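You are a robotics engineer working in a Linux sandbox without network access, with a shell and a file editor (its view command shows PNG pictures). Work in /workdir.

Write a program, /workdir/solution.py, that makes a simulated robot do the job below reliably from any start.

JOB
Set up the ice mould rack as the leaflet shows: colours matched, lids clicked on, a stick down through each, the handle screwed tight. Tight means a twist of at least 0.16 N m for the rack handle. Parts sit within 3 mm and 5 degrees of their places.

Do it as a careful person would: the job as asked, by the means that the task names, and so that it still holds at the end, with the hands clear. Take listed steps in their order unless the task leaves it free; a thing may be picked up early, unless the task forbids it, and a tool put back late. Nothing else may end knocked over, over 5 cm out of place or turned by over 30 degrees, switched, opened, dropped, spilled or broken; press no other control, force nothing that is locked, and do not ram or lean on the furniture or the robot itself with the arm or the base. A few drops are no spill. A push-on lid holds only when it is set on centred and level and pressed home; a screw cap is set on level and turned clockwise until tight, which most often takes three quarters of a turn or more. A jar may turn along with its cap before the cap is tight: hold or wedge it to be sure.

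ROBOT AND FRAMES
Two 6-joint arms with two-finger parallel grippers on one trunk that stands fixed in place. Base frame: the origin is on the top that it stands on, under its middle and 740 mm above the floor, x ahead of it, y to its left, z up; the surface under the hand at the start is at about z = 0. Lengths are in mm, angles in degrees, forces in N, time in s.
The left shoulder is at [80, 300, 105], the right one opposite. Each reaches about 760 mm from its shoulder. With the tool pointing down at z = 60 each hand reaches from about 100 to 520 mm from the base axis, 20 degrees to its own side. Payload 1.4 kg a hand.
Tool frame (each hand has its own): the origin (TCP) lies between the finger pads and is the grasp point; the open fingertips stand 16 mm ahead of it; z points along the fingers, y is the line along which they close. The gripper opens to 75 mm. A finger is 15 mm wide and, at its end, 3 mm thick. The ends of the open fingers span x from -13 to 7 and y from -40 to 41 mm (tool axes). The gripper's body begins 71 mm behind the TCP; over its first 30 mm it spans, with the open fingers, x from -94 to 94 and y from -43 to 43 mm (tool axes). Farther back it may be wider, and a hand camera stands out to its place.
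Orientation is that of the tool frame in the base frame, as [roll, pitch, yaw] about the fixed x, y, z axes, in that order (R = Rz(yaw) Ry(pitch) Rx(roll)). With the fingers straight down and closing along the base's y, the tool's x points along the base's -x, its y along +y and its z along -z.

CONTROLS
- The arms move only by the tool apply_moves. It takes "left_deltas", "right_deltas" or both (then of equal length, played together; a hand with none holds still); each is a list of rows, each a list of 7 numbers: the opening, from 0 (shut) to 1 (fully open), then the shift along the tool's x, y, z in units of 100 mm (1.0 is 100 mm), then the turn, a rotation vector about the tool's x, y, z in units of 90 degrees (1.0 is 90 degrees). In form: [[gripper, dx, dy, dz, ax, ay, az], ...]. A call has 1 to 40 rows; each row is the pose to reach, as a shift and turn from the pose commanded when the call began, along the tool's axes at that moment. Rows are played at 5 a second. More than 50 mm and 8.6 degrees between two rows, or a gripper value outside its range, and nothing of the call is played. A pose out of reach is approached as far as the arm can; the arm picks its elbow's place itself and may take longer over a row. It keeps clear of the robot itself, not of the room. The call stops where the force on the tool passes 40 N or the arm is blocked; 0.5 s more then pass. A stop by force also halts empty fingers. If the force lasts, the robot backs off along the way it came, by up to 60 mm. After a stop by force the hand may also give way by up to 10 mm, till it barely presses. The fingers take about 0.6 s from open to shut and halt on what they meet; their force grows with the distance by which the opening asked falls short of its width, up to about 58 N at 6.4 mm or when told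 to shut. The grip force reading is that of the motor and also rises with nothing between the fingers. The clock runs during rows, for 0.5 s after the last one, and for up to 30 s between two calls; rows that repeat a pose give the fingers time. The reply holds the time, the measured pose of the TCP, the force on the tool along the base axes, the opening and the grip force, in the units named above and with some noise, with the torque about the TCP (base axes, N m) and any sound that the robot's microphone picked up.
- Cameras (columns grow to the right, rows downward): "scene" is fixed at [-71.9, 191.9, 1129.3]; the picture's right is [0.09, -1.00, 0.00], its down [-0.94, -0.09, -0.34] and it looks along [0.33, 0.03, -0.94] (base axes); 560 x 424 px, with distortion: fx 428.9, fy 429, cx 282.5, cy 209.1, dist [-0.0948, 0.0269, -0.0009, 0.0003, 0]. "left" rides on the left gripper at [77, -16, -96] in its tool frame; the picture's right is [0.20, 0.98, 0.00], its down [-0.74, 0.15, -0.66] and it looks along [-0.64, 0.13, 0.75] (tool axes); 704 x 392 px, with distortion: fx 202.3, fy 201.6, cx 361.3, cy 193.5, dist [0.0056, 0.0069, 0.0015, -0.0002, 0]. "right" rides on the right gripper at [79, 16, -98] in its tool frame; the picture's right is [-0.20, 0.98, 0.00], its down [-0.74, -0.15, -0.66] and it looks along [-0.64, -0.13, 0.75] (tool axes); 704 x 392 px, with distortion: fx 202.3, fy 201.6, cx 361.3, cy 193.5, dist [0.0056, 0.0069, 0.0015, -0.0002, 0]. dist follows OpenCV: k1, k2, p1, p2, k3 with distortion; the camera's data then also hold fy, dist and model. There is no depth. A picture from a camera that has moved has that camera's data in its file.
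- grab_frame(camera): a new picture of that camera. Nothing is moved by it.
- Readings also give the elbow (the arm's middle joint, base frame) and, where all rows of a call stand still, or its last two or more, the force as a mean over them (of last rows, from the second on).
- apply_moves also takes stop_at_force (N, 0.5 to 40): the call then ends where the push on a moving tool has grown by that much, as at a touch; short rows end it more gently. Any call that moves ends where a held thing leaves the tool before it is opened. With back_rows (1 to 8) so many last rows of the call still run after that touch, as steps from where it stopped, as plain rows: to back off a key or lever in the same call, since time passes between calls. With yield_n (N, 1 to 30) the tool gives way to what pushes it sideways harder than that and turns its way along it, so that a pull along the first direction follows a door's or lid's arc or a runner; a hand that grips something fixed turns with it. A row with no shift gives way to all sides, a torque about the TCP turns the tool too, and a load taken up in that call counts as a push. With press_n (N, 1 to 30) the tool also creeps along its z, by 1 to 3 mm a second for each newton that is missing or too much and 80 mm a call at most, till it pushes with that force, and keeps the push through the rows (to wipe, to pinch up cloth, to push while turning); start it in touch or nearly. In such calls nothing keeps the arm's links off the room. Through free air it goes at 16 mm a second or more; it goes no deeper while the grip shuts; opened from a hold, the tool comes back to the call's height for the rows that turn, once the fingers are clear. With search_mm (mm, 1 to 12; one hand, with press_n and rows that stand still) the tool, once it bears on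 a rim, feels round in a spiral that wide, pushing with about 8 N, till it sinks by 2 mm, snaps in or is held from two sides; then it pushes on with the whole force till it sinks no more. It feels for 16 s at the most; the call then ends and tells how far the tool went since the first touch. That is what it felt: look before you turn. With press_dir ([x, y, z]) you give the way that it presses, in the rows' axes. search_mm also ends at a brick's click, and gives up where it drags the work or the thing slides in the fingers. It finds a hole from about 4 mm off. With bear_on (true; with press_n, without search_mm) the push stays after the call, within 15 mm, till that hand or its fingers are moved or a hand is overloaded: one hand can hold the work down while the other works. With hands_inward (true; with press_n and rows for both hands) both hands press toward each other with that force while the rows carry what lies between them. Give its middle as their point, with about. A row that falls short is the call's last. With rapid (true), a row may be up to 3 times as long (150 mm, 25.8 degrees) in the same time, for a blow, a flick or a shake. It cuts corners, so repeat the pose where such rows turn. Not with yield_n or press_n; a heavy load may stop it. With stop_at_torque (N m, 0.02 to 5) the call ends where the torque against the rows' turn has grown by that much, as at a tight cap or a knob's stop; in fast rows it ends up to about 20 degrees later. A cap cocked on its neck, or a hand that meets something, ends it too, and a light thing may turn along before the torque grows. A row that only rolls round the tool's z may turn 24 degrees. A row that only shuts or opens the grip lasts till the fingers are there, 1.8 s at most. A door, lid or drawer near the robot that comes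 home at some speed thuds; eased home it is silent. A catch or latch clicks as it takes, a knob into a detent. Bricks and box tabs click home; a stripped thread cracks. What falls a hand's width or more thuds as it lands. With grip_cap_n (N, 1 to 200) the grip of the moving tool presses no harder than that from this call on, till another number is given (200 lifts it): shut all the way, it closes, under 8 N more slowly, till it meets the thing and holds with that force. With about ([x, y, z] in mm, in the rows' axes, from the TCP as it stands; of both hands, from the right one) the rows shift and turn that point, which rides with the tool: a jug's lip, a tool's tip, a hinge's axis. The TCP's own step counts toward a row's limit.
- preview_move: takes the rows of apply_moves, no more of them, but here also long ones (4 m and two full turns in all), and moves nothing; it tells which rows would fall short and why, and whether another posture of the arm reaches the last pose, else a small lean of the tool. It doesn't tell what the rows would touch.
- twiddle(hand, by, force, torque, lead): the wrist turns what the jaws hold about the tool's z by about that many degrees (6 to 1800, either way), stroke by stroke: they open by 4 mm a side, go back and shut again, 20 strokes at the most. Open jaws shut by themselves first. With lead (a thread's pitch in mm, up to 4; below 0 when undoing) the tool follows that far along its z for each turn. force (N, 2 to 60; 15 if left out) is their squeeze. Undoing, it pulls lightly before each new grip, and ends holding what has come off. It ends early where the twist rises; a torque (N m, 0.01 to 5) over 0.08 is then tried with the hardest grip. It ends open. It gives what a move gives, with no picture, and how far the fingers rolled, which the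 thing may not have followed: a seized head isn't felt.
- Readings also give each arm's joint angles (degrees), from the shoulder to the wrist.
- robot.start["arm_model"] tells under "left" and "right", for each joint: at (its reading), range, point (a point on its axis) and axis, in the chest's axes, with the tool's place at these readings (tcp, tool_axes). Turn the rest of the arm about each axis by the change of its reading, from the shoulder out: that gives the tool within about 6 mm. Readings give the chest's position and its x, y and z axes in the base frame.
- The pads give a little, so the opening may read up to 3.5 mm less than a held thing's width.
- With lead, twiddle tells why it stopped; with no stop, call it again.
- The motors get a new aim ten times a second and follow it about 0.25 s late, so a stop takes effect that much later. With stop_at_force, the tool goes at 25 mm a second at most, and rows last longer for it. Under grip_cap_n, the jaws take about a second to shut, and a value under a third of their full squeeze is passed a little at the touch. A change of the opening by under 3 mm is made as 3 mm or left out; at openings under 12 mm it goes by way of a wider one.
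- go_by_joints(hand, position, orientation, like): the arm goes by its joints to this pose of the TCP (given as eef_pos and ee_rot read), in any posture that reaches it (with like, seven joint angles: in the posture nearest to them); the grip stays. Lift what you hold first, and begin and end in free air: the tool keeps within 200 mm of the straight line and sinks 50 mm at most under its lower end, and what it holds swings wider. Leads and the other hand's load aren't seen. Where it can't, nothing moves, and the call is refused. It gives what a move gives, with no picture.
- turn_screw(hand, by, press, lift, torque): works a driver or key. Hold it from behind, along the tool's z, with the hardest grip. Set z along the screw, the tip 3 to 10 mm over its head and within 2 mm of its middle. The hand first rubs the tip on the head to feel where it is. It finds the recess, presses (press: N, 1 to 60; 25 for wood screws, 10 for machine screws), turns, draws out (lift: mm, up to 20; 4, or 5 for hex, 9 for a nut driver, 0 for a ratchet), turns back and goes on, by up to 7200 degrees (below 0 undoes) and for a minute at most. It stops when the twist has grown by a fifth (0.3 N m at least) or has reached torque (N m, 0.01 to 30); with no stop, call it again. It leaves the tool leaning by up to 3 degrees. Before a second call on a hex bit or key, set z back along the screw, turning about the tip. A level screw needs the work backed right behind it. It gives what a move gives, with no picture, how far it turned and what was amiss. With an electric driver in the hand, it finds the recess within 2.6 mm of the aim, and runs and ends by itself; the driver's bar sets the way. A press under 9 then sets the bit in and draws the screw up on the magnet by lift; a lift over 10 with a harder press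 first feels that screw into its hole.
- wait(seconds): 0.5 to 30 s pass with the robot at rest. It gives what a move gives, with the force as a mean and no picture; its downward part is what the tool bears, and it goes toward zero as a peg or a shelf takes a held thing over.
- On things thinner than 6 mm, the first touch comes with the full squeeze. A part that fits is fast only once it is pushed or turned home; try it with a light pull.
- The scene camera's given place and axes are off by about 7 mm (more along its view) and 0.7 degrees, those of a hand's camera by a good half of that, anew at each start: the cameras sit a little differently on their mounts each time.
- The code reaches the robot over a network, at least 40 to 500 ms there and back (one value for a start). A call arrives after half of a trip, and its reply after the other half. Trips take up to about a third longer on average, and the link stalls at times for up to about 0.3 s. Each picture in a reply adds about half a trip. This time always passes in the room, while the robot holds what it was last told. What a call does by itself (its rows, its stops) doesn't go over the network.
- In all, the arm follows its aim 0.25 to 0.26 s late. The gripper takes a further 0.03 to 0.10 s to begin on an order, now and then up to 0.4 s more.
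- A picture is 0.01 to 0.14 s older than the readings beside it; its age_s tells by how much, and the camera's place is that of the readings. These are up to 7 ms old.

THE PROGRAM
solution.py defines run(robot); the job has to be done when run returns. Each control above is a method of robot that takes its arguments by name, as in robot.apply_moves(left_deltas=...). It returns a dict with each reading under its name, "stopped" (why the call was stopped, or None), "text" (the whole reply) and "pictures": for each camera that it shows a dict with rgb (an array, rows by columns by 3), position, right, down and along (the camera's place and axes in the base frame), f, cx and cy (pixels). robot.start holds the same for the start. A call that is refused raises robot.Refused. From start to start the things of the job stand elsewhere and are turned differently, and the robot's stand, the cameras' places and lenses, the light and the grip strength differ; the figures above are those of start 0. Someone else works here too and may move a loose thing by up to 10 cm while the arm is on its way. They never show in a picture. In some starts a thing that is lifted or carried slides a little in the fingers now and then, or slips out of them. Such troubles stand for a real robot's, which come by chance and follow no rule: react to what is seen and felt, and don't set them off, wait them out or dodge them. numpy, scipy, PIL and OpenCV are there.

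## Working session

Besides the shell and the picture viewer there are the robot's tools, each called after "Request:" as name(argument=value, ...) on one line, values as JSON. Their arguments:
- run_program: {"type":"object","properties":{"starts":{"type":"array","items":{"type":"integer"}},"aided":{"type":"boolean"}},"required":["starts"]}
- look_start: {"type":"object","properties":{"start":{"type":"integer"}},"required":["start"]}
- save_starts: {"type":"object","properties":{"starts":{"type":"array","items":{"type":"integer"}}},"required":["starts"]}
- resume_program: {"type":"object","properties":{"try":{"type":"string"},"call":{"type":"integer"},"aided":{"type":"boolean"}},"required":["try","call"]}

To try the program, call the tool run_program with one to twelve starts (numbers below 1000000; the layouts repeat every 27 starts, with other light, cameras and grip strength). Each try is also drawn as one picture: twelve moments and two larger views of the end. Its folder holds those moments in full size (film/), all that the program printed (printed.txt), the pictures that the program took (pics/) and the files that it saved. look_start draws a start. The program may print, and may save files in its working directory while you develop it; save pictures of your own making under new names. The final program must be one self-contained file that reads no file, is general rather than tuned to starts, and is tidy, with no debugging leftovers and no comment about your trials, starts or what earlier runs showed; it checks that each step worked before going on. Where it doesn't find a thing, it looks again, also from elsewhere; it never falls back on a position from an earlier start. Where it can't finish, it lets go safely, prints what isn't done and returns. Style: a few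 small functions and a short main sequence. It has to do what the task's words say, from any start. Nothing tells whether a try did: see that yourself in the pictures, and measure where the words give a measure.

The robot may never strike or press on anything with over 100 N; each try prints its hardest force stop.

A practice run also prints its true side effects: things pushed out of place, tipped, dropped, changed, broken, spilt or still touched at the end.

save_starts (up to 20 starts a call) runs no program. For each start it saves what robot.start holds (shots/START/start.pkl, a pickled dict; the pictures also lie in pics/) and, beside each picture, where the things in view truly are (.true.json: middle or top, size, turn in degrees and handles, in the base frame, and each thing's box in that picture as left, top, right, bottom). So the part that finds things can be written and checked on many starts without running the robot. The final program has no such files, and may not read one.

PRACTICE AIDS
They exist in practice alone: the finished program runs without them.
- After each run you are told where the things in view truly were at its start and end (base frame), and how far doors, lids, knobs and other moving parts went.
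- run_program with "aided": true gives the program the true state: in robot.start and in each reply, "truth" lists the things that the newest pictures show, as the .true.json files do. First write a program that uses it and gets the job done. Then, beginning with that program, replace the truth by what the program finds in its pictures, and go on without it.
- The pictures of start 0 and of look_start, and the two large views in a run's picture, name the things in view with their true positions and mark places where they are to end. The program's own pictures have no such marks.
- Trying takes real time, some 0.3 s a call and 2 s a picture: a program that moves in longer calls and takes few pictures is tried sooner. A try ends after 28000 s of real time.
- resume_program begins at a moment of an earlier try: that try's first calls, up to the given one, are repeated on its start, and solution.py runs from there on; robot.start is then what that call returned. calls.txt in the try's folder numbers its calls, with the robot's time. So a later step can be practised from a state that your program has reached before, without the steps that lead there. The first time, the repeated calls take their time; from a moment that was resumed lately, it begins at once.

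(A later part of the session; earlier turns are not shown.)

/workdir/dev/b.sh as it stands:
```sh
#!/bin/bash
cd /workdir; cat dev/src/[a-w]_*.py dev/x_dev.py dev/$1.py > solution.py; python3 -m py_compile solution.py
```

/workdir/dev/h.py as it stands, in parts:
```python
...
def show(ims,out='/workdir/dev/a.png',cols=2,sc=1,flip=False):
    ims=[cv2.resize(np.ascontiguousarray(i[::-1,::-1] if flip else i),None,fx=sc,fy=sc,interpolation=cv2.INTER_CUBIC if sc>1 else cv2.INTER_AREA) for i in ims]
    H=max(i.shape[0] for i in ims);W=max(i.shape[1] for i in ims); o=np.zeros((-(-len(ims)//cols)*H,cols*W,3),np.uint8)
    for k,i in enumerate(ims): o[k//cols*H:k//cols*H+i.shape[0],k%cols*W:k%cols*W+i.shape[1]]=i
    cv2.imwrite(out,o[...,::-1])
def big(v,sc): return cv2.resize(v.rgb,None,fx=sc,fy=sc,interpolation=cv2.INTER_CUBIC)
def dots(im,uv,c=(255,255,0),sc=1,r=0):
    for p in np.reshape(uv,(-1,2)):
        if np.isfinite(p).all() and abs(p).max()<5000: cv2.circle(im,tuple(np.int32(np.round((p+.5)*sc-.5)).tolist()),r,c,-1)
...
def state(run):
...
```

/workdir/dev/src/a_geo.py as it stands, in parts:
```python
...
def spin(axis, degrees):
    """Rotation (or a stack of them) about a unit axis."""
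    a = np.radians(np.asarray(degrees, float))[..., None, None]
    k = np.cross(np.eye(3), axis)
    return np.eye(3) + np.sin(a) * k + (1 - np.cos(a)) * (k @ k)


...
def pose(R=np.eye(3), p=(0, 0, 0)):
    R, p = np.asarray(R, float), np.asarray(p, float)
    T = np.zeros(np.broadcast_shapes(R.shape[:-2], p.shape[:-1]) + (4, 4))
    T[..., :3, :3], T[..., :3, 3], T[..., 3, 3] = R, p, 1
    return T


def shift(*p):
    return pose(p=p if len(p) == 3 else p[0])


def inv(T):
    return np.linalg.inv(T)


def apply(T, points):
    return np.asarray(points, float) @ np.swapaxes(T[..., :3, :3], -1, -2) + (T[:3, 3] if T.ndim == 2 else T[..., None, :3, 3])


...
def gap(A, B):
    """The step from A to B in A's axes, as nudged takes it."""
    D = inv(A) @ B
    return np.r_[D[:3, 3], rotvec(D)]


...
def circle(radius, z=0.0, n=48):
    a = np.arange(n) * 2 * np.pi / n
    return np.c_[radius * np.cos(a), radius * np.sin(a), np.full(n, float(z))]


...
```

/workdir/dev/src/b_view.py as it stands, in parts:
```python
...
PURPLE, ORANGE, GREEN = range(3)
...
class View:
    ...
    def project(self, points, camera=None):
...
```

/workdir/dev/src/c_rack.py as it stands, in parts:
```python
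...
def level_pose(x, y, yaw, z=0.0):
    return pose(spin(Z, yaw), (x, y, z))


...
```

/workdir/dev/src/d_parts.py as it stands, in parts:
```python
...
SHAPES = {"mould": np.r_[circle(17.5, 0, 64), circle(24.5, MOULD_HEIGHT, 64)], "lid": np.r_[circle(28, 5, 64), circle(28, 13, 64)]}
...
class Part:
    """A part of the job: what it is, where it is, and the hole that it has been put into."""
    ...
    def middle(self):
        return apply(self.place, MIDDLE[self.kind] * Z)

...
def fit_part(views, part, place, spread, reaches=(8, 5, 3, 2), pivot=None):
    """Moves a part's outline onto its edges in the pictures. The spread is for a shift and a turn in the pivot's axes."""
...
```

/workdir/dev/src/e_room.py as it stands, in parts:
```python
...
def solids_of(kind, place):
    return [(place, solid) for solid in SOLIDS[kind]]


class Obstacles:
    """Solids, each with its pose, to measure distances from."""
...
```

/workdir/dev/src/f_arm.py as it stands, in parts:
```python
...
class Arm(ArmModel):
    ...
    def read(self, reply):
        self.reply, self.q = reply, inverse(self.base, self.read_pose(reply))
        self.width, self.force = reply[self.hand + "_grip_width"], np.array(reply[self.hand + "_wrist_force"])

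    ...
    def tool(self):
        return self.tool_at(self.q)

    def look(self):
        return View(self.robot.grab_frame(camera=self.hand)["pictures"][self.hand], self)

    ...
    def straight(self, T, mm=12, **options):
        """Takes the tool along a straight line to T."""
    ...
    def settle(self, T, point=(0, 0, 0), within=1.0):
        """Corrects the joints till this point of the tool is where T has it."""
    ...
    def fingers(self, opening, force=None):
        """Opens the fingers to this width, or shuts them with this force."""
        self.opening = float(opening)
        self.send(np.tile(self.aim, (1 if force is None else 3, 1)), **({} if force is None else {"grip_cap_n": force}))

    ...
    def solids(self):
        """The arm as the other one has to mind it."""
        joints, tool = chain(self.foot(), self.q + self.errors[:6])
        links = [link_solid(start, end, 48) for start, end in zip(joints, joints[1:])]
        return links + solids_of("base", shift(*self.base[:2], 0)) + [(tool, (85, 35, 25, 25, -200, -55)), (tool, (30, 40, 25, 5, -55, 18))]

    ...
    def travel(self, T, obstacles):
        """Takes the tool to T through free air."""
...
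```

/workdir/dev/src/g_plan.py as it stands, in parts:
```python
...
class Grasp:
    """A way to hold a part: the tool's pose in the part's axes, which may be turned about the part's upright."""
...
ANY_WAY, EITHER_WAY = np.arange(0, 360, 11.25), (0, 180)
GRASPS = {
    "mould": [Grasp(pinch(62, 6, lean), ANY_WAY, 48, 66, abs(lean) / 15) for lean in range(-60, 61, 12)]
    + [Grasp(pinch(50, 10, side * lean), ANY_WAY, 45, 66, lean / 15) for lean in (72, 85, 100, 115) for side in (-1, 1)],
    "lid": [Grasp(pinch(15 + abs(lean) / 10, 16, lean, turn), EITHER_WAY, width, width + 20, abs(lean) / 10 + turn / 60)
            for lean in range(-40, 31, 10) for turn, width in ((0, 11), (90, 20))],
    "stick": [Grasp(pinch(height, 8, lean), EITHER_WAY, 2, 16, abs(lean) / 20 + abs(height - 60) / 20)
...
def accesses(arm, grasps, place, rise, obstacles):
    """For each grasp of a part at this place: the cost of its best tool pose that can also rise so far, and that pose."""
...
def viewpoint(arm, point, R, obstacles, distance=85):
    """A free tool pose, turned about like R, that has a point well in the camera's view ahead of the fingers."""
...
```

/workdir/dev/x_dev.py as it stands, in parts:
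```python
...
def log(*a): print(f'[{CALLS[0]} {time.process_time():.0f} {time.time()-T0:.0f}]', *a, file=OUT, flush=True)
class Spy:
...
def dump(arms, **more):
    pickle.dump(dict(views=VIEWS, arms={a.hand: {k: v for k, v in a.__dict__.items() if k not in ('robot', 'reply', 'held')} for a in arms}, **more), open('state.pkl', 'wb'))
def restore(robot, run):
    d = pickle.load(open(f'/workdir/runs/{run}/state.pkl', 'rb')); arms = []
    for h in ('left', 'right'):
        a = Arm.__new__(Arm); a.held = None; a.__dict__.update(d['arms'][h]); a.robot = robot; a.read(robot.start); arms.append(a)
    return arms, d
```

```bash
cd /workdir/dev; cat x_dev.py e6.py e8.py e9.py h.py m.py
```

```text
# ---- development hooks
import pickle, time, os, traceback
OUT = open('out.txt', 'w')
np.set_printoptions(precision=2, suppress=True, linewidth=220)
VIEWS = []
CALLS = [0]; T0 = time.time()
def log(*a): print(f'[{CALLS[0]} {time.process_time():.0f} {time.time()-T0:.0f}]', *a, file=OUT, flush=True)
class Spy:
    def __init__(s, robot): s.robot = robot; s.start = robot.start; s.Refused = robot.Refused
    def __getattr__(s, name):
        f = getattr(s.robot, name)
        def call(**kw):
            o = f(**kw); CALLS[0] += 1
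            extra = [l for l in o['text'].split('\n') if l and not l.startswith(('left_', 'right_', 'clock', 'chest')) and 'joints allow' not in l]
            if name != 'grab_frame' and (extra or o.get('stopped')): log('   >>', name, o.get('stopped'), ' | '.join(extra)[:400])
            return o
        return call
_look = Arm.look
def look(self):
    v = _look(self); v.call = CALLS[0]; v.held = None if self.held is None else (self.held.kind, self.held.colour, self.grip.copy())
    VIEWS.append(dict(hand=self.hand, call=CALLS[0], q=v.q, width=v.width, focal=v.focal, centre=v.centre, dist=v.dist, held=v.held))
    return v
Arm.look = look
def dump(arms, **more):
    pickle.dump(dict(views=VIEWS, arms={a.hand: {k: v for k, v in a.__dict__.items() if k not in ('robot', 'reply', 'held')} for a in arms}, **more), open('state.pkl', 'wb'))
def restore(robot, run):
    d = pickle.load(open(f'/workdir/runs/{run}/state.pkl', 'rb')); arms = []
    for h in ('left', 'right'):
        a = Arm.__new__(Arm); a.held = None; a.__dict__.update(d['arms'][h]); a.robot = robot; a.read(robot.start); arms.append(a)
    return arms, d
def run(robot):
    robot=Spy(robot); arms=[Arm(robot,'left'),Arm(robot,'right')]; L,R=arms; rack=None
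    try:
        for a in arms:
            q=a.joints_for(shift(a.tool[:3,3]+[-10,0,45])@pose(leaning(a.q[0],12))); a.follow(steps(a.q,q,20,5))
        ob=lambda a:Obstacles(UNSEEN+(R if a is L else L).solids())
        R.travel(parked(R),ob(R))
        views={}
        for a in arms:
            views[a]=sweep(a,ob(a)); log('swept',len(views[a]))
            rack=calibrate(a,views[a],ob(a),rack); log(rack[:2,3],heading(rack[:3,0]),a.errors)
            errs=[]
            for T in [a.over(20,250,175,10,r) for r in (0,60)]+[a.over(10,330,175,15,-50),a.over(25,400,190,25,0)]:
                a.travel(T,ob(a)); e=[np.linalg.norm(gap(a.tool,T)[:3])]; n=CALLS[0]; a.settle(T); e+=[np.linalg.norm(gap(a.tool,T)[:3]),CALLS[0]-n]
                T=shift(0,0,-25)@T; a.straight(T); e+=[np.linalg.norm(gap(a.tool,T)[:3])]; errs.append(e)
            log('motion',np.array(errs).ravel())
            a.travel(parked(a),ob(a))
    except Exception: log(traceback.format_exc())
    dump(arms,rack=rack)
def up(mm): return shift(0,0,mm)
def run(robot):
    robot=Spy(robot); arms,d=restore(robot,'010_start0'); L,R=arms; rack=d['rack']; a=L
    parts=[Part(*p) for p in pickle.load(open('/workdir/dev/parts0.pkl','rb'))]
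    fix=solids_of('mast',shift(0,0,0))+solids_of('leaflet',pose(spin(Y,15),(512,250,0)))+solids_of('holder',level_pose(395,-15,90))+solids_of('rack',rack)
    parts+=[Part('stick',None,level_pose(395,75-36*k,90,8)) for k in range(6)]
    def ob(*without): return Obstacles(fix+R.solids()+[s for p in parts if p not in without and p is not a.held for s in solids_of(p.kind,p.place)])
    def near(x,y): return min(parts,key=lambda p:np.hypot(*(p.middle[:2]-(x,y))))
    def st(tag): log(tag,'tcp',a.tool[:3,3],'F',a.force,'w',a.width,'gf',a.reply['left_gripper_force'])
    try:
        for p,hole in ((near(165,375),5),(near(323,515),0),(near(558,547),4)):
            G=GRASPS['mould']; goal=rack@shift(*HOLES[hole,:2],5)
            c1,T1=accesses(a,G,p.place,25,ob(p)); c2,T2=accesses(a,G,goal,55,ob(p)); n=(c1+c2).argmin(); g=G[n]; log(p,n,c1,c2)
            if not np.isfinite((c1+c2)[n]): continue
            a.opening=g.opening; a.travel(viewpoint(a,p.middle,T1[n][:3,:3],ob()),ob()); v1=a.look(); old=p.middle
            p.place=fit_part([v1],p,p.place,loose_spread(p)*np.array([1,1,.5,1,1,1])); log('look',p.middle-old,p.middle,p.tilt,likeness([v1],p,p.place))
            T=accesses(a,[g],p.place,25,ob(p))[1][0]; Gp=inv(p.place)@T
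            a.travel(up(25)@T,ob()); v2=a.look(); old=p.middle
            p.place=fit_part([v1,v2],p,p.place,loose_spread(p)*np.array([1,1,.5,1,1,1]),(4,3,2)); log('look2',p.middle-old,likeness([v2],p,p.place))
            T=p.place@Gp; a.straight(T); st('down'); log(gap(T,a.tool)); a.fingers(0,10); st('shut')
            a.held=p; a.grip=inv(Gp); a.straight(up(25)@a.tool); st('up'); v=a.look()
            P=fit_part([v],p,v.tool@a.grip,[4,1,4,1.5,8,1.5],pivot=v.tool); log('in hand',gap(v.tool@a.grip,P),likeness([v],p,P)); a.grip=inv(v.tool)@P
            T=accesses(a,[Grasp(inv(a.grip),ANY_WAY,48,62)],goal,55,ob())[1][0]; goal=T@a.grip
            a.travel(up(55)@T,ob()); st('over'); v=a.look()
            P=fit_part([v],p,v.tool@a.grip,[4,1,4,1.5,8,1.5],pivot=v.tool); log('in hand',gap(v.tool@a.grip,P),likeness([v],p,P)); a.grip=inv(v.tool)@P
            s=sight_rack(v,rack,2); log('rack',None if s is None else gap(rack,s[1]))
            T=goal@inv(a.grip); a.settle(up(55)@T); a.straight(up(6)@T); st('in'); log(gap(T,a.tool))
            for k in range(3): a.straight(up(2-4*k)@T); st('lower'); log((a.tool@a.grip)[:3,3]-goal[:3,3])
            a.straight(up(0.5)@a.tool); a.fingers(62); a.held=None; p.place=goal; a.straight(up(40)@a.tool); v=a.look()
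            a.travel(viewpoint(a,p.middle+25*Z,a.tool[:3,:3],ob()),ob()); v2=a.look()
            p.place=fit_part([v,v2],p,goal,[4,4,4,3,3,.01]); log('placed',gap(goal,p.place),likeness([v2],p,p.place))
    except Exception: log(traceback.format_exc())
    dump(arms,rack=rack,parts=[(p.kind,p.colour,p.place) for p in parts])
def up(mm): return shift(0,0,mm)
def run(robot):
    robot=Spy(robot); arms,d=restore(robot,'013_start0'); L,R=arms; rack=d['rack']; a=L
    parts=[Part(*p) for p in d['parts']]
    fix=solids_of('mast',shift(0,0,0))+solids_of('leaflet',pose(spin(Y,15),(512,250,0)))+solids_of('holder',level_pose(395,-15,90))+solids_of('rack',rack)
    def ob(*without): return Obstacles(fix+R.solids()+[s for p in parts if p not in without and p is not a.held for s in solids_of(p.kind,p.place)])
    def near(x,y): return min(parts,key=lambda p:np.hypot(*(p.middle[:2]-(x,y))))
    def st(tag): log(tag,'tcp',a.tool[:3,3],'F',a.force,'w',a.width,'gf',a.reply['left_gripper_force'],'aim-q',a.aim-a.q,'tq',a.reply['left_ft_torque'])
    try:
        near(342,335).place=shift(342,335,6); near(346,183).place=shift(346,183,6)
        p=near(323,-15); p.place=level_pose(323,-15,90,8)
        G=GRASPS['lid']; goal=level_pose(342,335,90,71)
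        c1,T1=accesses(a,G,p.place,25,ob(p)); c2,T2=accesses(a,G,goal,20,ob(p)); n=(c1+c2).argmin(); g=G[n]; log(p,n,c1,c2)
        a.opening=g.opening; a.travel(viewpoint(a,p.middle,T1[n][:3,:3],ob()),ob()); v1=a.look()
        T=T1[n]; Gp=inv(p.place)@T
        a.travel(up(25)@T,ob()); a.settle(up(25)@T); v2=a.look()
        a.straight(up(3)@T); st('down')
        for k in range(3): a.straight(up(-1-3*k)@T,free=False); st('touch')
        a.fingers(0,20); st('shut'); a.held=p; a.grip=inv(a.tool)@p.place; log(gap(T,a.tool))
        a.straight(up(30)@a.tool); st('up'); v=a.look()
        T=accesses(a,[Grasp(inv(a.grip),EITHER_WAY,11,30)],goal,20,ob())[1][0]
        a.travel(up(30)@T,ob()); st('over'); v=a.look(); a.straight(up(10)@T); a.settle(up(10)@T); v=a.look()
        for k in range(9): a.straight(up(4-5*k)@T,mm=60,free=False) if k<2 else a.send(a.joints_for(up(4-5*k)@T)[None]); st('press')
        v=a.look(); a.straight(up(1)@a.tool,free=False); st('eased'); a.fingers(30); a.held=None; p.place=goal
        a.straight(up(30)@a.tool); a.look(); a.travel(viewpoint(a,p.middle,a.tool[:3,:3],ob()),ob()); a.look()
    except Exception: log(traceback.format_exc())
    dump(arms,rack=rack,parts=[(p.kind,p.colour,p.place) for p in parts])
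"""offline harness"""
import pickle,sys,glob,json,time,os
for f in sorted(glob.glob('/workdir/dev/src/[a-w]_*.py')): exec(compile(open(f).read(),f,'exec'))
np.set_printoptions(precision=2,suppress=True,linewidth=200)
def read_pose(o,h):
    r,p,y=o[h+'_ee_rot']; return pose(spin(Z,y)@spin(Y,p)@spin(X,r),o[h+'_eef_pos'])
def load(run):
    d=pickle.load(open(f'/workdir/runs/{run}/log.pkl','rb')); st=d['start']; arms={}
    for h in ('left','right'):
        a=ArmModel([60,300 if h=='left' else -300,105],read_pose(st,h),inv(read_pose(st,h))@camera_pose(st['pictures'][h])); a.hand=h; arms[h]=a
    views=[]
    for e in d['log']:
        a=arms[e['cam']]; a.q=inverse(a.base,e['T']); a.width=e['grip']; v=View(e['pic'],a); v.tag=e['tag']; v.e=e; views.append(v)
    return st,arms,views
def show(ims,out='/workdir/dev/a.png',cols=2,sc=1,flip=False):
    ims=[cv2.resize(np.ascontiguousarray(i[::-1,::-1] if flip else i),None,fx=sc,fy=sc,interpolation=cv2.INTER_CUBIC if sc>1 else cv2.INTER_AREA) for i in ims]
    H=max(i.shape[0] for i in ims);W=max(i.shape[1] for i in ims); o=np.zeros((-(-len(ims)//cols)*H,cols*W,3),np.uint8)
    for k,i in enumerate(ims): o[k//cols*H:k//cols*H+i.shape[0],k%cols*W:k%cols*W+i.shape[1]]=i
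    cv2.imwrite(out,o[...,::-1])
def big(v,sc): return cv2.resize(v.rgb,None,fx=sc,fy=sc,interpolation=cv2.INTER_CUBIC)
def dots(im,uv,c=(255,255,0),sc=1,r=0):
    for p in np.reshape(uv,(-1,2)):
        if np.isfinite(p).all() and abs(p).max()<5000: cv2.circle(im,tuple(np.int32(np.round((p+.5)*sc-.5)).tolist()),r,c,-1)
RUNS7=[f'007_start{s}' for s in (1,2,3,6,8,11,14,15,16,17,21,24)]
def truth(s):
    out={}
    for f in glob.glob(f'/workdir/shots/{s}/pics/*.true.json'):
        for t in json.load(open(f))['things']: out[(t['name'],tuple(t['centre']))]=t
    return list(out.values())
def loaded(run):
    st,arms,V=load(run); E,rack=pickle.load(open(f'/workdir/runs/{run}/cal.pkl','rb'))
    for h,a in arms.items(): a.errors=E[h]
    for v in V: v.place()
    return st,arms,V,rack
def state(run):
    d=pickle.load(open(f'/workdir/runs/{run}/state.pkl','rb')); arms={}
    for h in ('left','right'):
        a=Arm.__new__(Arm); a.held=None; a.__dict__.update(d['arms'][h]); arms[h]=a
    files=[f for f in sorted(glob.glob(f'/workdir/runs/{run}/pics/*.png'),key=lambda f:int(os.path.basename(f).split('_')[0])) if 'scene' not in f and not os.path.basename(f).startswith('000')]
    files=files[len(files)-len(d['views']):]; V=[]
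    for e,f in zip(d['views'],files):
        a=arms[e['hand']]; assert e['hand'] in f; q,w=a.q,a.width; a.q,a.width=e['q'],e['width']
        v=View(dict(rgb=cv2.imread(f)[...,::-1].copy(),f=e['focal'][0],fy=e['focal'][1],cx=e['centre'][0],cy=e['centre'][1],dist=e['dist']),a); v.e=e; v.call=e['call']; V.append(v); a.q,a.width=q,w
    return d,arms,V
#!/usr/bin/env python3
"""montage: m.py out scale cols [rot] files..."""
import sys,cv2,numpy as np,os
out,sc,cols=sys.argv[1],float(sys.argv[2]),int(sys.argv[3]); fs=sys.argv[4:]
rot=False
if fs[0]=='rot': rot=True; fs=fs[1:]
ims=[]
for f in fs:
    crop=None
    if '@' in f: f,c=f.split('@'); crop=list(map(int,c.split(',')))
    im=cv2.imread(f)
    if crop: im=im[crop[1]:crop[3],crop[0]:crop[2]]
    if rot: im=im[::-1,::-1]
    im=cv2.resize(im,None,fx=sc,fy=sc,interpolation=cv2.INTER_CUBIC if sc>1 else cv2.INTER_AREA)
    cv2.putText(im,os.path.basename(f)[:-4],(3,14),0,0.5,(0,0,0),3);cv2.putText(im,os.path.basename(f)[:-4],(3,14),0,0.5,(0,255,255),1); ims.append(im)
H=max(i.shape[0] for i in ims);W=max(i.shape[1] for i in ims)
rows=(len(ims)+cols-1)//cols
o=np.zeros((rows*H,cols*W,3),np.uint8)
for k,i in enumerate(ims): o[k//cols*H:k//cols*H+i.shape[0],k%cols*W:k%cols*W+i.shape[1]]=i
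cv2.imwrite(out,o)
```

View /workdir/start0/pics/000_scene.png

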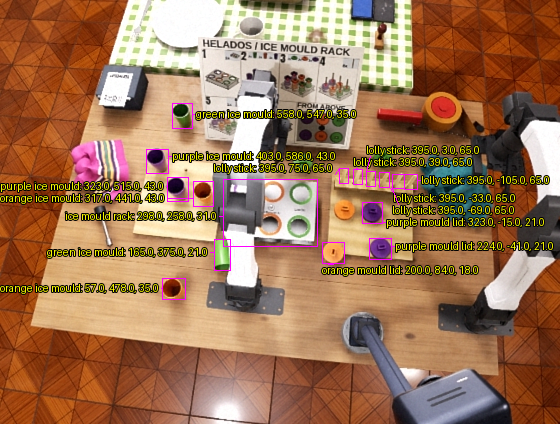

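Request:
resume_program(try="013_start0", call=164)

```text
start 0: the program ran to its end; ended at 314 s after 34 calls; force stops 0; side effects: none; picture: runs/014_start0/film.png
truly, at the start (base frame, mm): ice mould rack middle [298.0, 258.0, 31.0], turned -89.0 degrees; purple ice mould middle [323.0, 515.0, 43.0], turned -90.0 degrees; lolly stick middle [395.0, 75.0, 65.0], turned -90.0 degrees; purple ice mould middle [403.0, 586.0, 43.0], turned -55.0 degrees; lolly stick middle [395.0, 39.0, 65.0], turned -90.0 degrees; orange ice mould middle [57.0, 478.0, 35.0], turned 56.0 degrees; lolly stick middle [395.0, 3.0, 65.0], turned -90.0 degrees; orange ice mould middle [317.0, 441.0, 43.0], turned 131.0 degrees; lolly stick middle [395.0, -33.0, 65.0], turned -90.0 degrees; green ice mould middle [165.0, 375.0, 21.0], turned -76.0 degrees; lolly stick middle [395.0, -69.0, 65.0], turned -90.0 degrees; green ice mould middle [558.0, 547.0, 35.0], turned 142.0 degrees; lolly stick middle [395.0, -105.0, 65.0], turned -90.0 degrees; purple mould lid middle [224.0, -41.0, 21.0], turned 102.0 degrees; purple mould lid middle [323.0, -15.0, 21.0], turned -90.0 degrees; orange mould lid middle [200.0, 84.0, 18.0], turned -6.0 degrees
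truly, at the end (base frame, mm): ice mould rack middle [298.0, 258.0, 31.0], turned -89.0 degrees; lolly stick middle [395.0, 75.0, 65.0], turned -90.0 degrees; purple ice mould middle [403.0, 586.0, 43.0], turned -55.0 degrees; lolly stick middle [395.0, 39.0, 65.0], turned -90.0 degrees; orange ice mould middle [57.0, 478.0, 35.0], turned 56.0 degrees; lolly stick middle [395.0, 3.0, 65.0], turned -90.0 degrees; orange ice mould middle [317.0, 441.0, 43.0], turned 131.0 degrees; lolly stick middle [395.0, -33.0, 65.0], turned -90.0 degrees; green ice mould middle [165.0, 375.0, 21.0], turned -76.0 degrees; lolly stick middle [395.0, -69.0, 65.0], turned -90.0 degrees; green ice mould middle [346.0, 183.0, 41.0], turned 98.0 degrees; lolly stick middle [395.0, -105.0, 65.0], turned -90.0 degrees; purple mould lid middle [224.0, -41.0, 21.0], turned 103.0 degrees; purple mould lid middle [343.0, 334.0, 81.0], turned 90.0 degrees; orange mould lid middle [200.0, 84.0, 18.0], turned -6.0 degrees; orange mould lid middle [323.0, 61.0, 21.0], turned -90.0 degrees
```

```bash
cd /workdir/runs/014_start0; cut -c1-260 out.txt | head -50; ls pics; cat printed.txt | head
```

```text
[0 0 108] purple lid 8 [ inf 3.2  1.79 2.65 1.25 2.1  0.71  inf 0.17  inf  inf  inf  inf 4.26  inf 4.17] [3.26 2.81 2.17 2.32 1.62 1.84 1.07 1.36 0.54 0.91 1.05  inf 1.6   inf 2.11  inf]
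[6 0 119] down tcp [324.39 -15.98  43.2 ] F [-1.3  1.2 -0.2] w 32.4 gf 0.0 aim-q [ 0.11  0.25  0.96 -0.52 -0.2   0.13] tq [0.01, 0.01, 0.0]
[7 0 121] touch tcp [323.79 -15.91  39.7 ] F [ 1.1 -1.2  1.7] w 32.4 gf 0.1 aim-q [-0.2  -0.5   0.86 -0.5   0.28 -0.38] tq [0.0, 0.03, -0.03]
[8 0 124] touch tcp [323.79 -16.22  39.41] F [ 1.6 -3.9  4.2] w 32.4 gf 0.1 aim-q [-0.14  0.04  1.35 -1.01  0.16 -0.32] tq [-0.01, 0.1, 0.01]
[9 1 127] touch tcp [324.01 -15.9   38.9 ] F [-0.2 -1.3  6.2] w 32.4 gf 0.1 aim-q [ 0.08  0.52  1.95 -1.68 -0.06 -0.3 ] tq [-0.01, 0.08, -0.02]
[10 1 136] shut tcp [323.31 -15.69  39.11] F [-0.5  0.1  4.4] w 11.5 gf 19.9 aim-q [ 0.1   0.76  1.61 -1.5   0.   -0.08] tq [-0.05, 0.04, -0.04]
[10 1 136] [-0.69  0.31 -0.11  0.06 -0.39 -0.27]
[11 1 140] up tcp [323.92 -15.64  69.8 ] F [ 0.7 -1.7 -0.6] w 11.5 gf 19.7 aim-q [-0.05 -0.48 -0.08  0.04  0.22 -0.23] tq [0.04, -0.07, -0.02]
[13 1 159] over tcp [344.31 339.52 129.91] F [ 1.7 -0.5  0.3] w 11.5 gf 20.0 aim-q [-0.06 -1.03  0.68  0.13 -0.17 -0.41] tq [-0.01, 0.03, -0.03]
[19 1 174] press tcp [342.53 335.73 106.92] F [ 1.1 -0.2 -0.2] w 11.5 gf 20.1 aim-q [-0.26  0.08  0.6  -0.3  -0.1  -0.31] tq [-0.01, 0.03, 0.01]
[20 1 176] press tcp [342.15 334.63 103.52] F [0.  0.9 2.8] w 11.5 gf 19.6 aim-q [-0.24  0.57  0.78 -0.66  0.75 -0.3 ] tq [-0.01, -0.08, -0.03]
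[21 1 179] press tcp [342.25 334.53 103.43] F [1.  1.3 5.2] w 11.5 gf 19.3 aim-q [-0.09  0.3   1.24 -1.38  0.6   0.1 ] tq [-0.07, 0.02, 0.0]
[22 1 182] press tcp [341.38 333.84  97.45] F [-0.3  0.7  1.5] w 11.5 gf 20.1 aim-q [-0.03  0.69  0.6  -0.92  0.63  0.06] tq [-0.03, 0.07, -0.05]
[23 1 184] press tcp [341.49 333.74  96.85] F [1.2 0.7 7.6] w 11.5 gf 19.6 aim-q [-0.01  0.91  1.36 -1.81  0.65  0.08] tq [0.06, 0.12, -0.01]
[24 1 187] press tcp [341.99 333.33  96.38] F [ 0.   1.3 10. ] w 11.5 gf 20.0 aim-q [ 0.05  1.28  2.   -2.52  0.71  0.14] tq [0.06, 0.09, 0.02]
[25 1 190]    >> apply_moves None heard: snap
[25 1 190] press tcp [341.   333.43  95.2 ] F [ 1.4  1.6 12.4] w 11.5 gf 19.1 aim-q [ 0.02  1.85  2.26 -3.14  0.65  0.11] tq [0.1, 0.21, -0.04]
[26 1 193] press tcp [340.49 333.23  95.15] F [-0.4  1.2 17.2] w 11.5 gf 19.9 aim-q [ 0.02  2.75  2.43 -3.6   0.67  0.11] tq [0.12, 0.28, 0.05]
[27 1 196] press tcp [340.59 333.03  95.18] F [-1.1  2.8 20.6] w 11.5 gf 19.9 aim-q [ 0.07  3.37  2.93 -4.31  0.65  0.16] tq [0.07, 0.36, 0.02]
[29 1 200] eased tcp [340.08 332.93  96.88] F [0.7 0.7 0. ] w 11.5 gf 20.0 aim-q [ 0.01  0.37 -0.4   0.13  0.38  0.2 ] tq [-0.03, 0.03, -0.01]
195_left.json
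195_left.png
197_left.json
197_left.png
201_left.json
201_left.png
208_left.json
208_left.png
211_left.json
211_left.png
215_left.json
215_left.png
225_left.json
225_left.png
230_left.json
230_left.png
232_left.json
232_left.png
```

```bash
cd /workdir/runs/014_start0/pics; python3 /workdir/dev/m.py /workdir/dev/a.png 1 2 rot 195_left.png 197_left.png 201_left.png 211_left.png 215_left.png 232_left.png; cd ..; grep -n "snap" calls.txt | head -3; tail -3 calls.txt
```

```text
196 312.0 s grab_frame
197 313.5 s apply_moves
198 313.7 s grab_frame
```

View /workdir/dev/a.png

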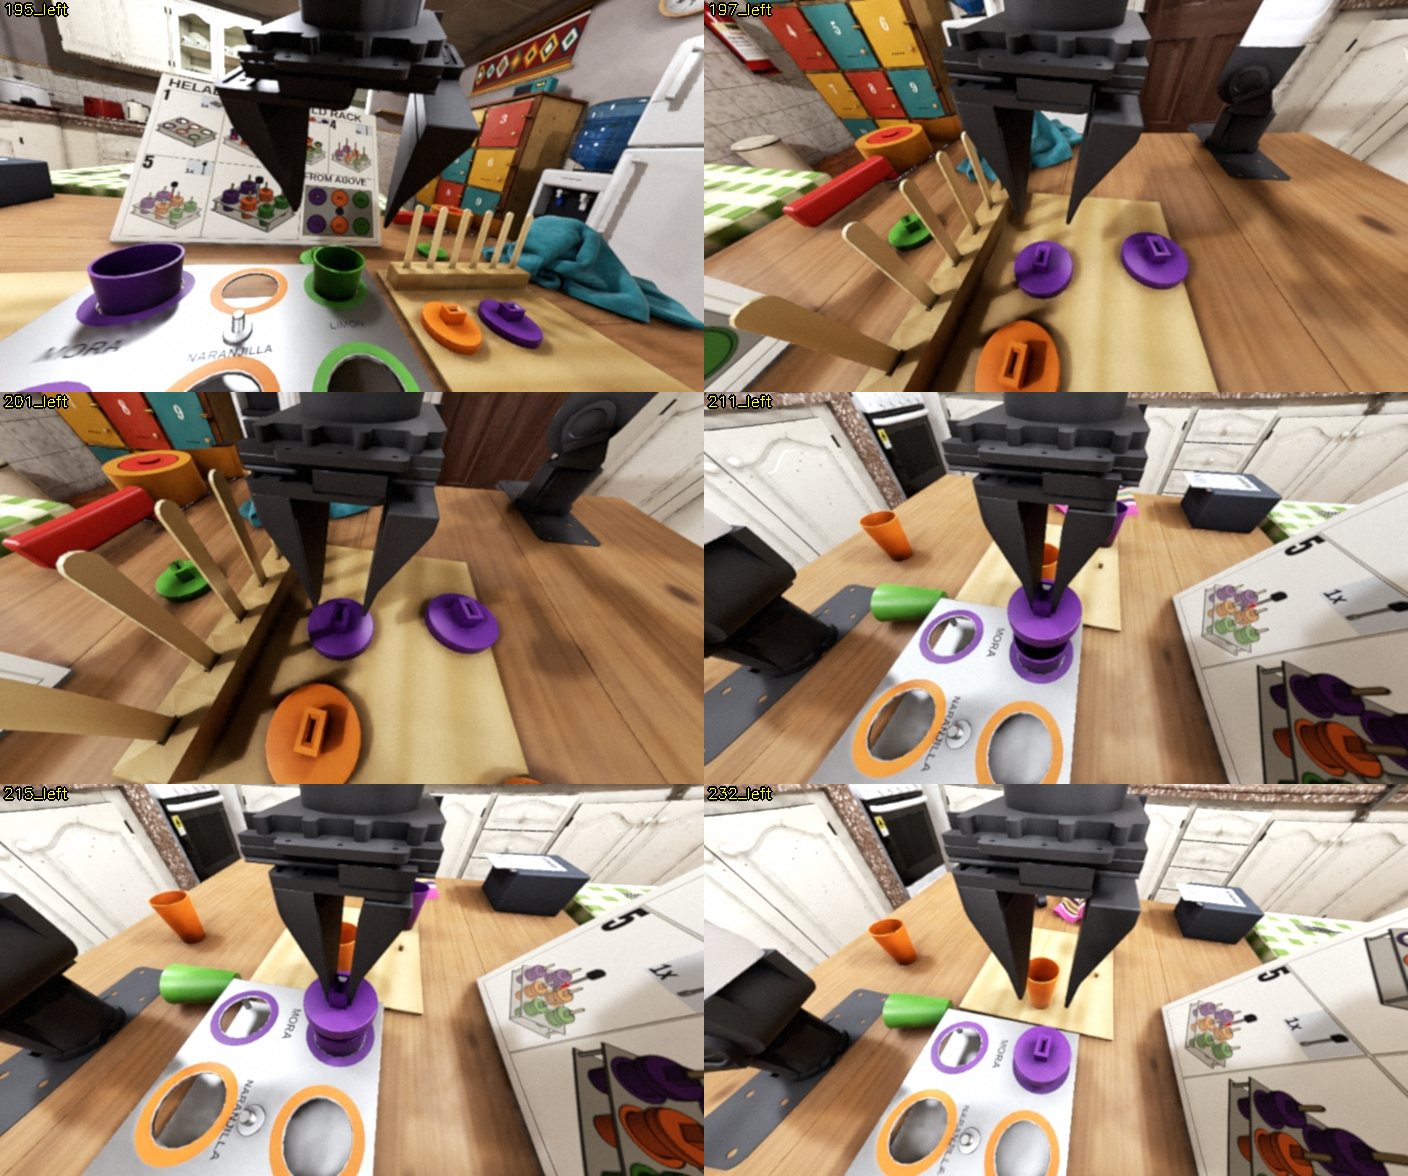

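```bash
cd /workdir/runs/014_start0/pics; python3 - <<'E'
import cv2,numpy as np
def c(f,x0,y0,w,h,s):
    im=cv2.imread(f)[::-1,::-1]; return cv2.resize(im[y0:y0+h,x0:x0+w],None,fx=s,fy=s,interpolation=cv2.INTER_CUBIC)
a=np.hstack([c('195_left.png',380,190,190,170,4),c('201_left.png',240,190,160,170,4)])
b=np.hstack([c('201_left.png',255,285,140,107,5),c('232_left.png',270,215,140,107,5)])
cv2.imwrite('/workdir/dev/a.png',np.vstack([a,b]))
E
```

```text
(no output)
```

View /workdir/dev/a.png

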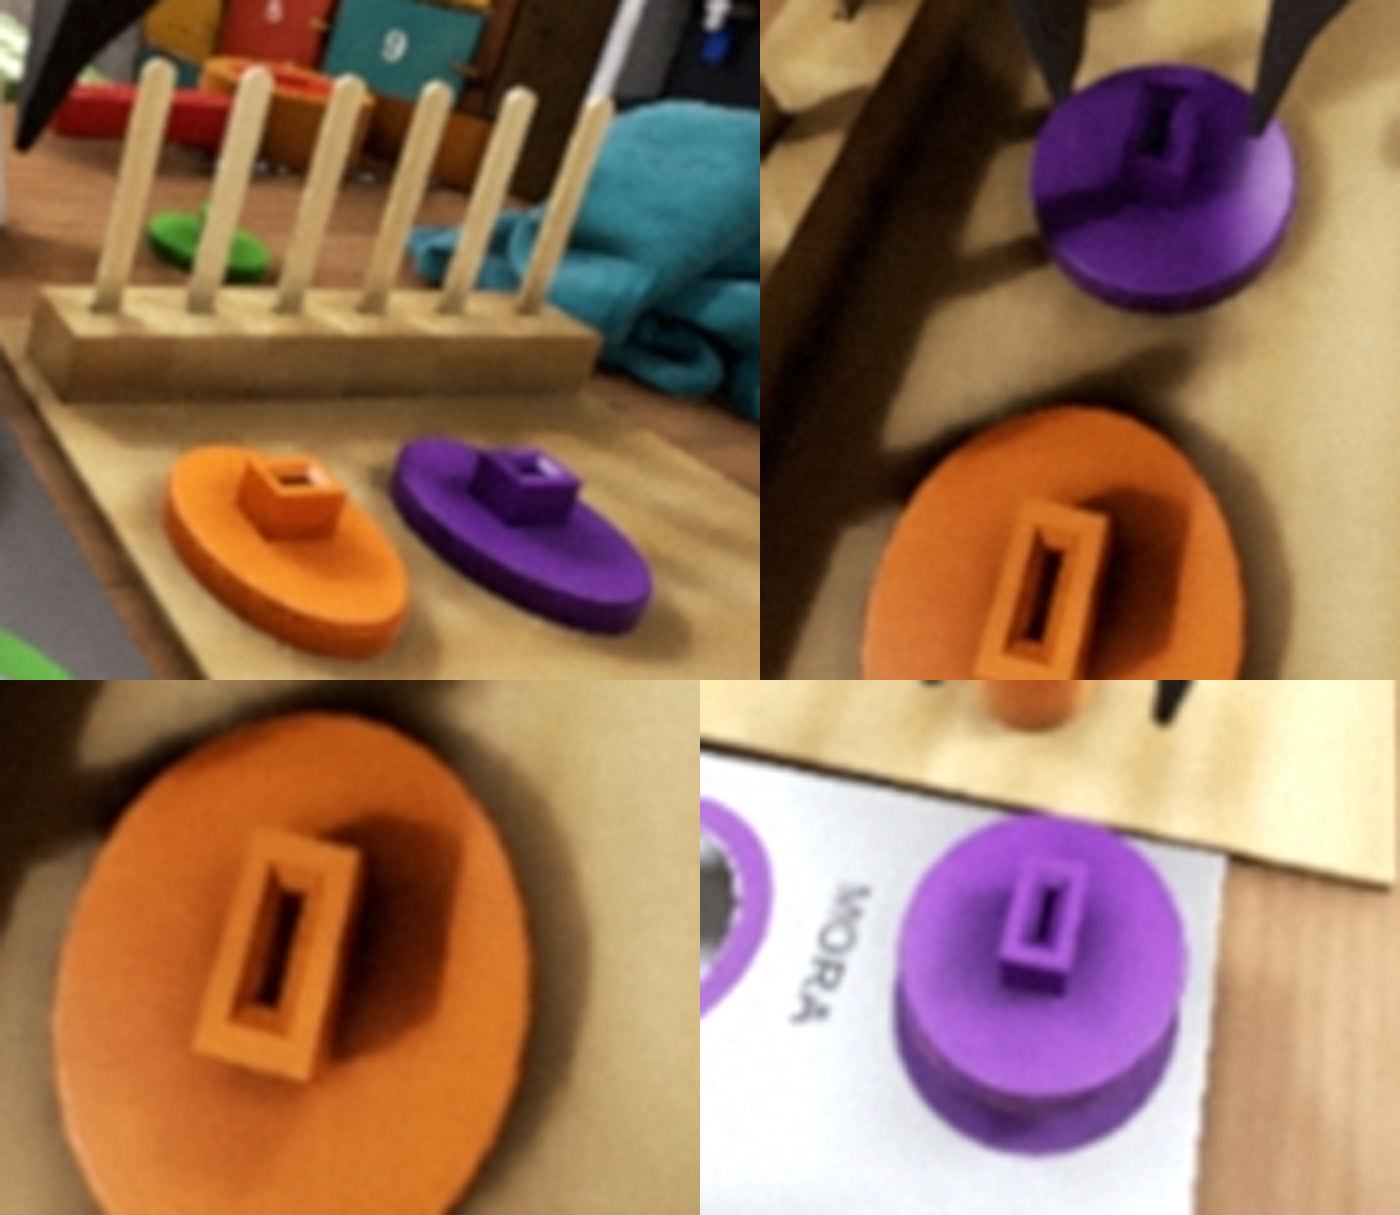

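```bash
cd /workdir/dev; cat > t19.py <<'E'
exec(open('h.py').read())
d,arms,V=state('014_start0'); print(len(V),[v.call for v in V])
from scipy.optimize import least_squares
def lidwire(p):
    r,z0,z1,a,b,z2,ma,mb=p
    def rect(a,b,z): 
        c=np.array([[a,b,z],[-a,b,z],[-a,-b,z],[a,-b,z]]); return np.vstack([np.linspace(c[i],c[(i+1)%4],8) for i in range(4)])
    return np.vstack([circle(r,z0,40),circle(r,z1,40),rect(a,b,z2),rect(a,b,z1),rect(ma,mb,z2)])
P=[28,8,14,10.5,6,25,7.5,3.3]
ims=[]
def crop(v,place,sc=6,w=110):
    c=v.project(apply(place,12*Z)); im=big(v,sc); dots(im,v.project(apply(place,lidwire(P))),(0,255,255),sc,1)
    x,y=int(c[0]*sc),int(c[1]*sc); im=cv2.copyMakeBorder(im,400,400,400,400,0); return im[y+400-230:y+400+230,x+400-230:x+400+230]
SHAPES['lid']=np.r_[circle(28,8,64),circle(28,14,64)]
for col,xy,vs in ((ORANGE,(323,61),[V[0],V[1],V[2]]),(PURPLE,(323,-15),[V[0],V[1],V[2]]),(PURPLE,(343,334),[V[-2],V[-1]])):
    p=Part('lid',col,level_pose(*xy,90,8 if xy[1]<300 else 68.5))
    P2=fit_part(vs,p,p.place,[10,10,10,.01,.01,.01]); print(P2[:3,3])
    ims+=[crop(v,P2,4 if col==ORANGE else 6) for v in vs]
show(ims,cols=3,flip=True)
E
python3 t19.py
```

```text
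8 [2, 5, 12, 14, 18, 28, 32, 34]
[321.61  59.84   5.41]
[320.99 -17.32   7.07]
[343.57 328.95  71.07]
```

View /workdir/dev/a.png

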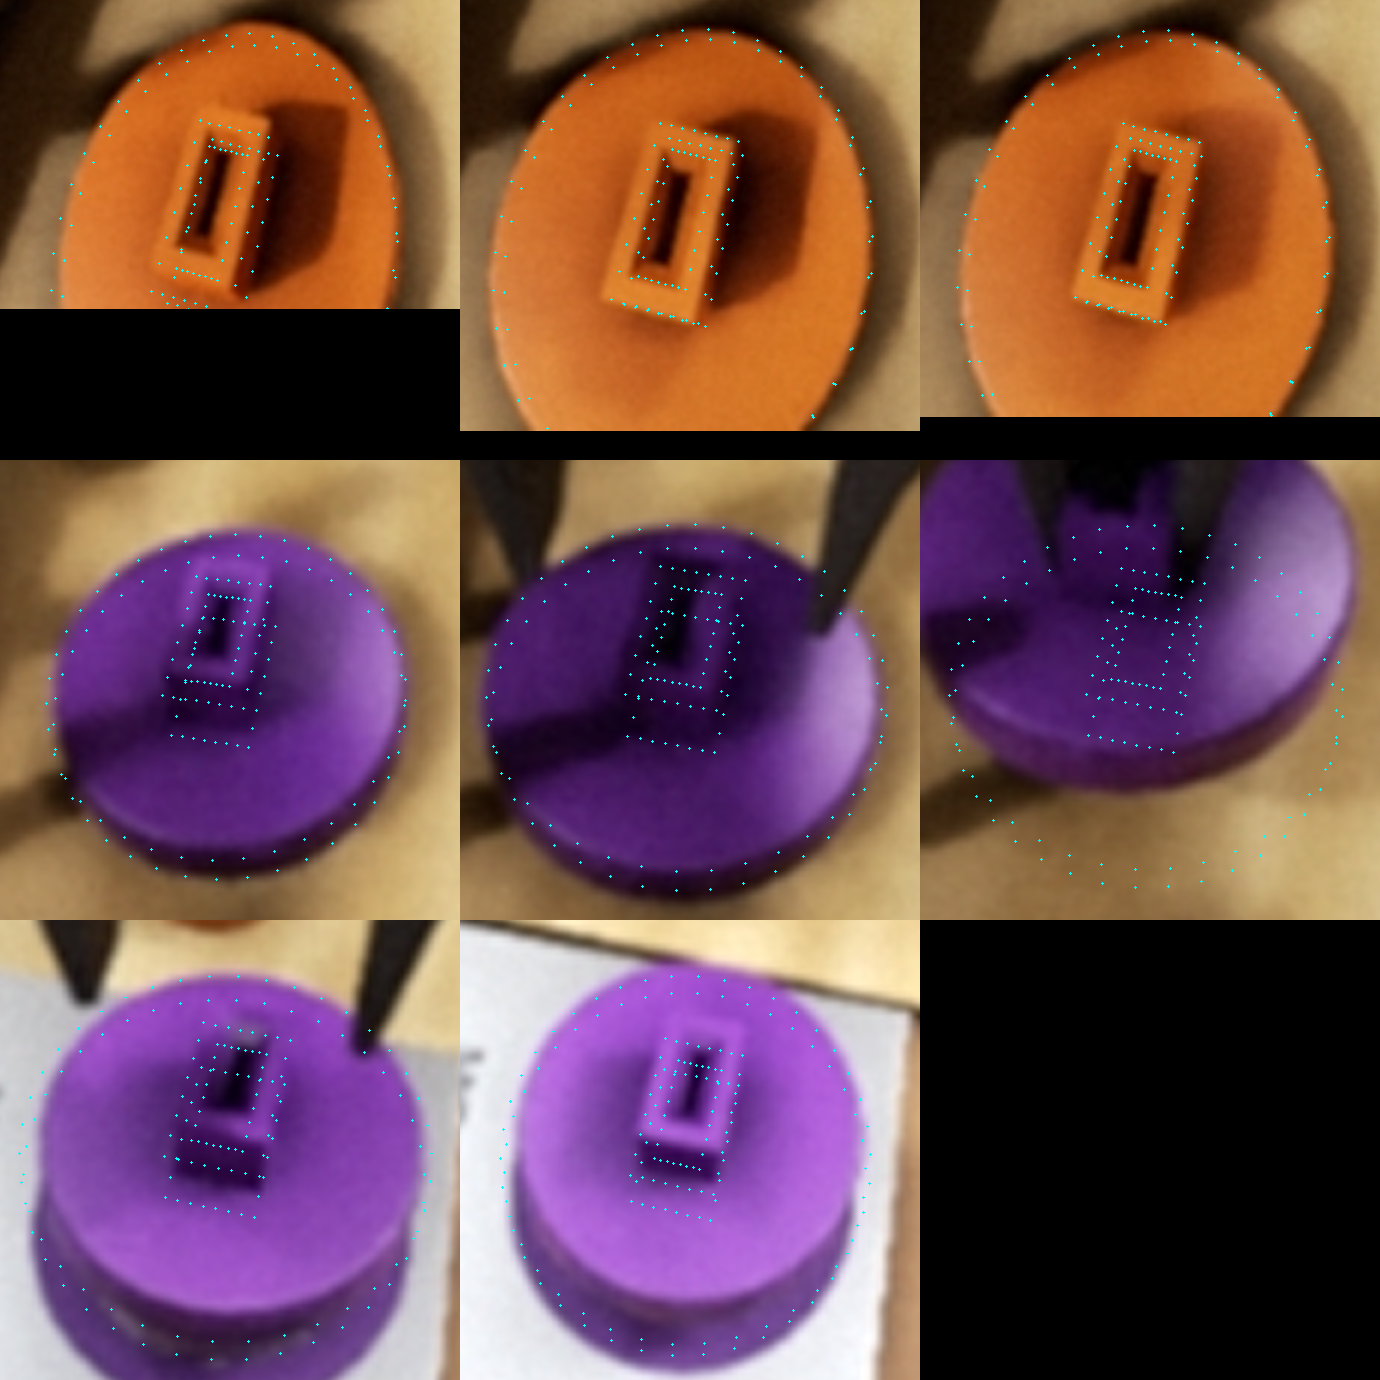

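```bash
cd /workdir/dev
cat > e10.py <<'E'
def up(mm): return shift(0,0,mm)
def run(robot):
    robot=Spy(robot); arms,d=restore(robot,'014_start0'); L,R=arms; rack=d['rack']; a=L
    parts=[Part(*p) for p in d['parts']]
    fix=solids_of('mast',shift(0,0,0))+solids_of('leaflet',pose(spin(Y,15),(512,250,0)))+solids_of('holder',level_pose(395,-15,90))+solids_of('rack',rack)
    def ob(*without): return Obstacles(fix+R.solids()+[s for p in parts if p not in without and p is not a.held for s in solids_of(p.kind,p.place)])
    def near(x,y): return min(parts,key=lambda p:np.hypot(*(p.middle[:2]-(x,y))))
    def st(tag): log(tag,'tcp',a.tool[:3,3],'F',a.force,'w',a.width,'gf',a.reply['left_gripper_force'])
    try:
        lid=near(342,335); lid.place=level_pose(343,334,90,68.5)
        p=near(395,75)
        G=GRASPS['stick']; goal=level_pose(343,334,90,70)
        c1,T1=accesses(a,G,p.place,40,ob(p)); c2,T2=accesses(a,G,goal,32,ob(p)); n=(c1+c2).argmin(); g=G[n]; log(p,n,c1.reshape(11,5),c2.reshape(11,5))
        a.opening=g.opening; a.travel(viewpoint(a,p.middle+20*Z,T1[n][:3,:3],ob()),ob()); v1=a.look()
        T=T1[n]; Gp=inv(p.place)@T
        a.travel(up(40)@T,ob()); v2=a.look(); a.straight(T); a.settle(T); a.look(); st('down')
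        a.fingers(0,20); st('shut'); a.held=p; a.grip=inv(a.tool)@p.place; log(gap(T,a.tool)); a.look()
        for k in range(4): a.straight(up(10+10*k)@T); st('up')
        v=a.look()
        T=accesses(a,[Grasp(inv(a.grip),EITHER_WAY,2,16)],goal,32,ob())[1][0]; tip=a.grip[:3,3]
        a.travel(up(35)@T,ob()); st('over'); v=a.look(); a.straight(up(28)@T); a.settle(up(28)@T,tip); v=a.look()
        for k in range(9): a.straight(up(22-4*k)@T); st('press'); log(apply(a.tool,tip))
        v=a.look(); a.fingers(16); a.held=None; a.look(); p.place=level_pose(343,334,90,60)
        a.straight(up(25)@a.tool); a.look()
    except Exception: log(traceback.format_exc())
    dump(arms,rack=rack,parts=[(p.kind,p.colour,p.place) for p in parts])
E
./b.sh e10
```

```text
(no output)
```

Request:
resume_program(try="014_start0", call=198)

```text
start 0: the program ran to its end; ended at 358 s after 35 calls; force stops 0; side effects: none; picture: runs/015_start0/film.png
truly, at the start (base frame, mm): ice mould rack middle [298.0, 258.0, 31.0], turned -89.0 degrees; purple ice mould middle [323.0, 515.0, 43.0], turned -90.0 degrees; lolly stick middle [395.0, 75.0, 65.0], turned -90.0 degrees; purple ice mould middle [403.0, 586.0, 43.0], turned -55.0 degrees; lolly stick middle [395.0, 39.0, 65.0], turned -90.0 degrees; orange ice mould middle [57.0, 478.0, 35.0], turned 56.0 degrees; lolly stick middle [395.0, 3.0, 65.0], turned -90.0 degrees; orange ice mould middle [317.0, 441.0, 43.0], turned 131.0 degrees; lolly stick middle [395.0, -33.0, 65.0], turned -90.0 degrees; green ice mould middle [165.0, 375.0, 21.0], turned -76.0 degrees; lolly stick middle [395.0, -69.0, 65.0], turned -90.0 degrees; green ice mould middle [558.0, 547.0, 35.0], turned 142.0 degrees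; lolly stick middle [395.0, -105.0, 65.0], turned -90.0 degrees; purple mould lid middle [224.0, -41.0, 21.0], turned 102.0 degrees; purple mould lid middle [323.0, -15.0, 21.0], turned -90.0 degrees; orange mould lid middle [200.0, 84.0, 18.0], turned -6.0 degrees
truly, at the end (base frame, mm): ice mould rack middle [298.0, 258.0, 31.0], turned -89.0 degrees; purple ice mould middle [343.0, 334.0, 41.0], turned -56.0 degrees; lolly stick middle [343.0, 335.0, 66.0], turned 89.0 degrees; purple ice mould middle [403.0, 586.0, 43.0], turned -55.0 degrees; lolly stick middle [395.0, 39.0, 65.0], turned -90.0 degrees; orange ice mould middle [57.0, 478.0, 35.0], turned 56.0 degrees; lolly stick middle [395.0, 3.0, 65.0], turned -90.0 degrees; orange ice mould middle [317.0, 441.0, 43.0], turned 131.0 degrees; lolly stick middle [395.0, -33.0, 65.0], turned -90.0 degrees; green ice mould middle [165.0, 375.0, 21.0], turned -76.0 degrees; lolly stick middle [395.0, -69.0, 65.0], turned -90.0 degrees; green ice mould middle [346.0, 183.0, 41.0], turned 98.0 degrees; lolly stick middle [395.0, -105.0, 65.0], turned -90.0 degrees; purple mould lid middle [224.0, -41.0, 21.0], turned 103.0 degrees; purple mould lid middle [343.0, 334.0, 81.0], turned 90.0 degrees; orange mould lid middle [200.0, 84.0, 18.0], turned -6.0 degrees
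```

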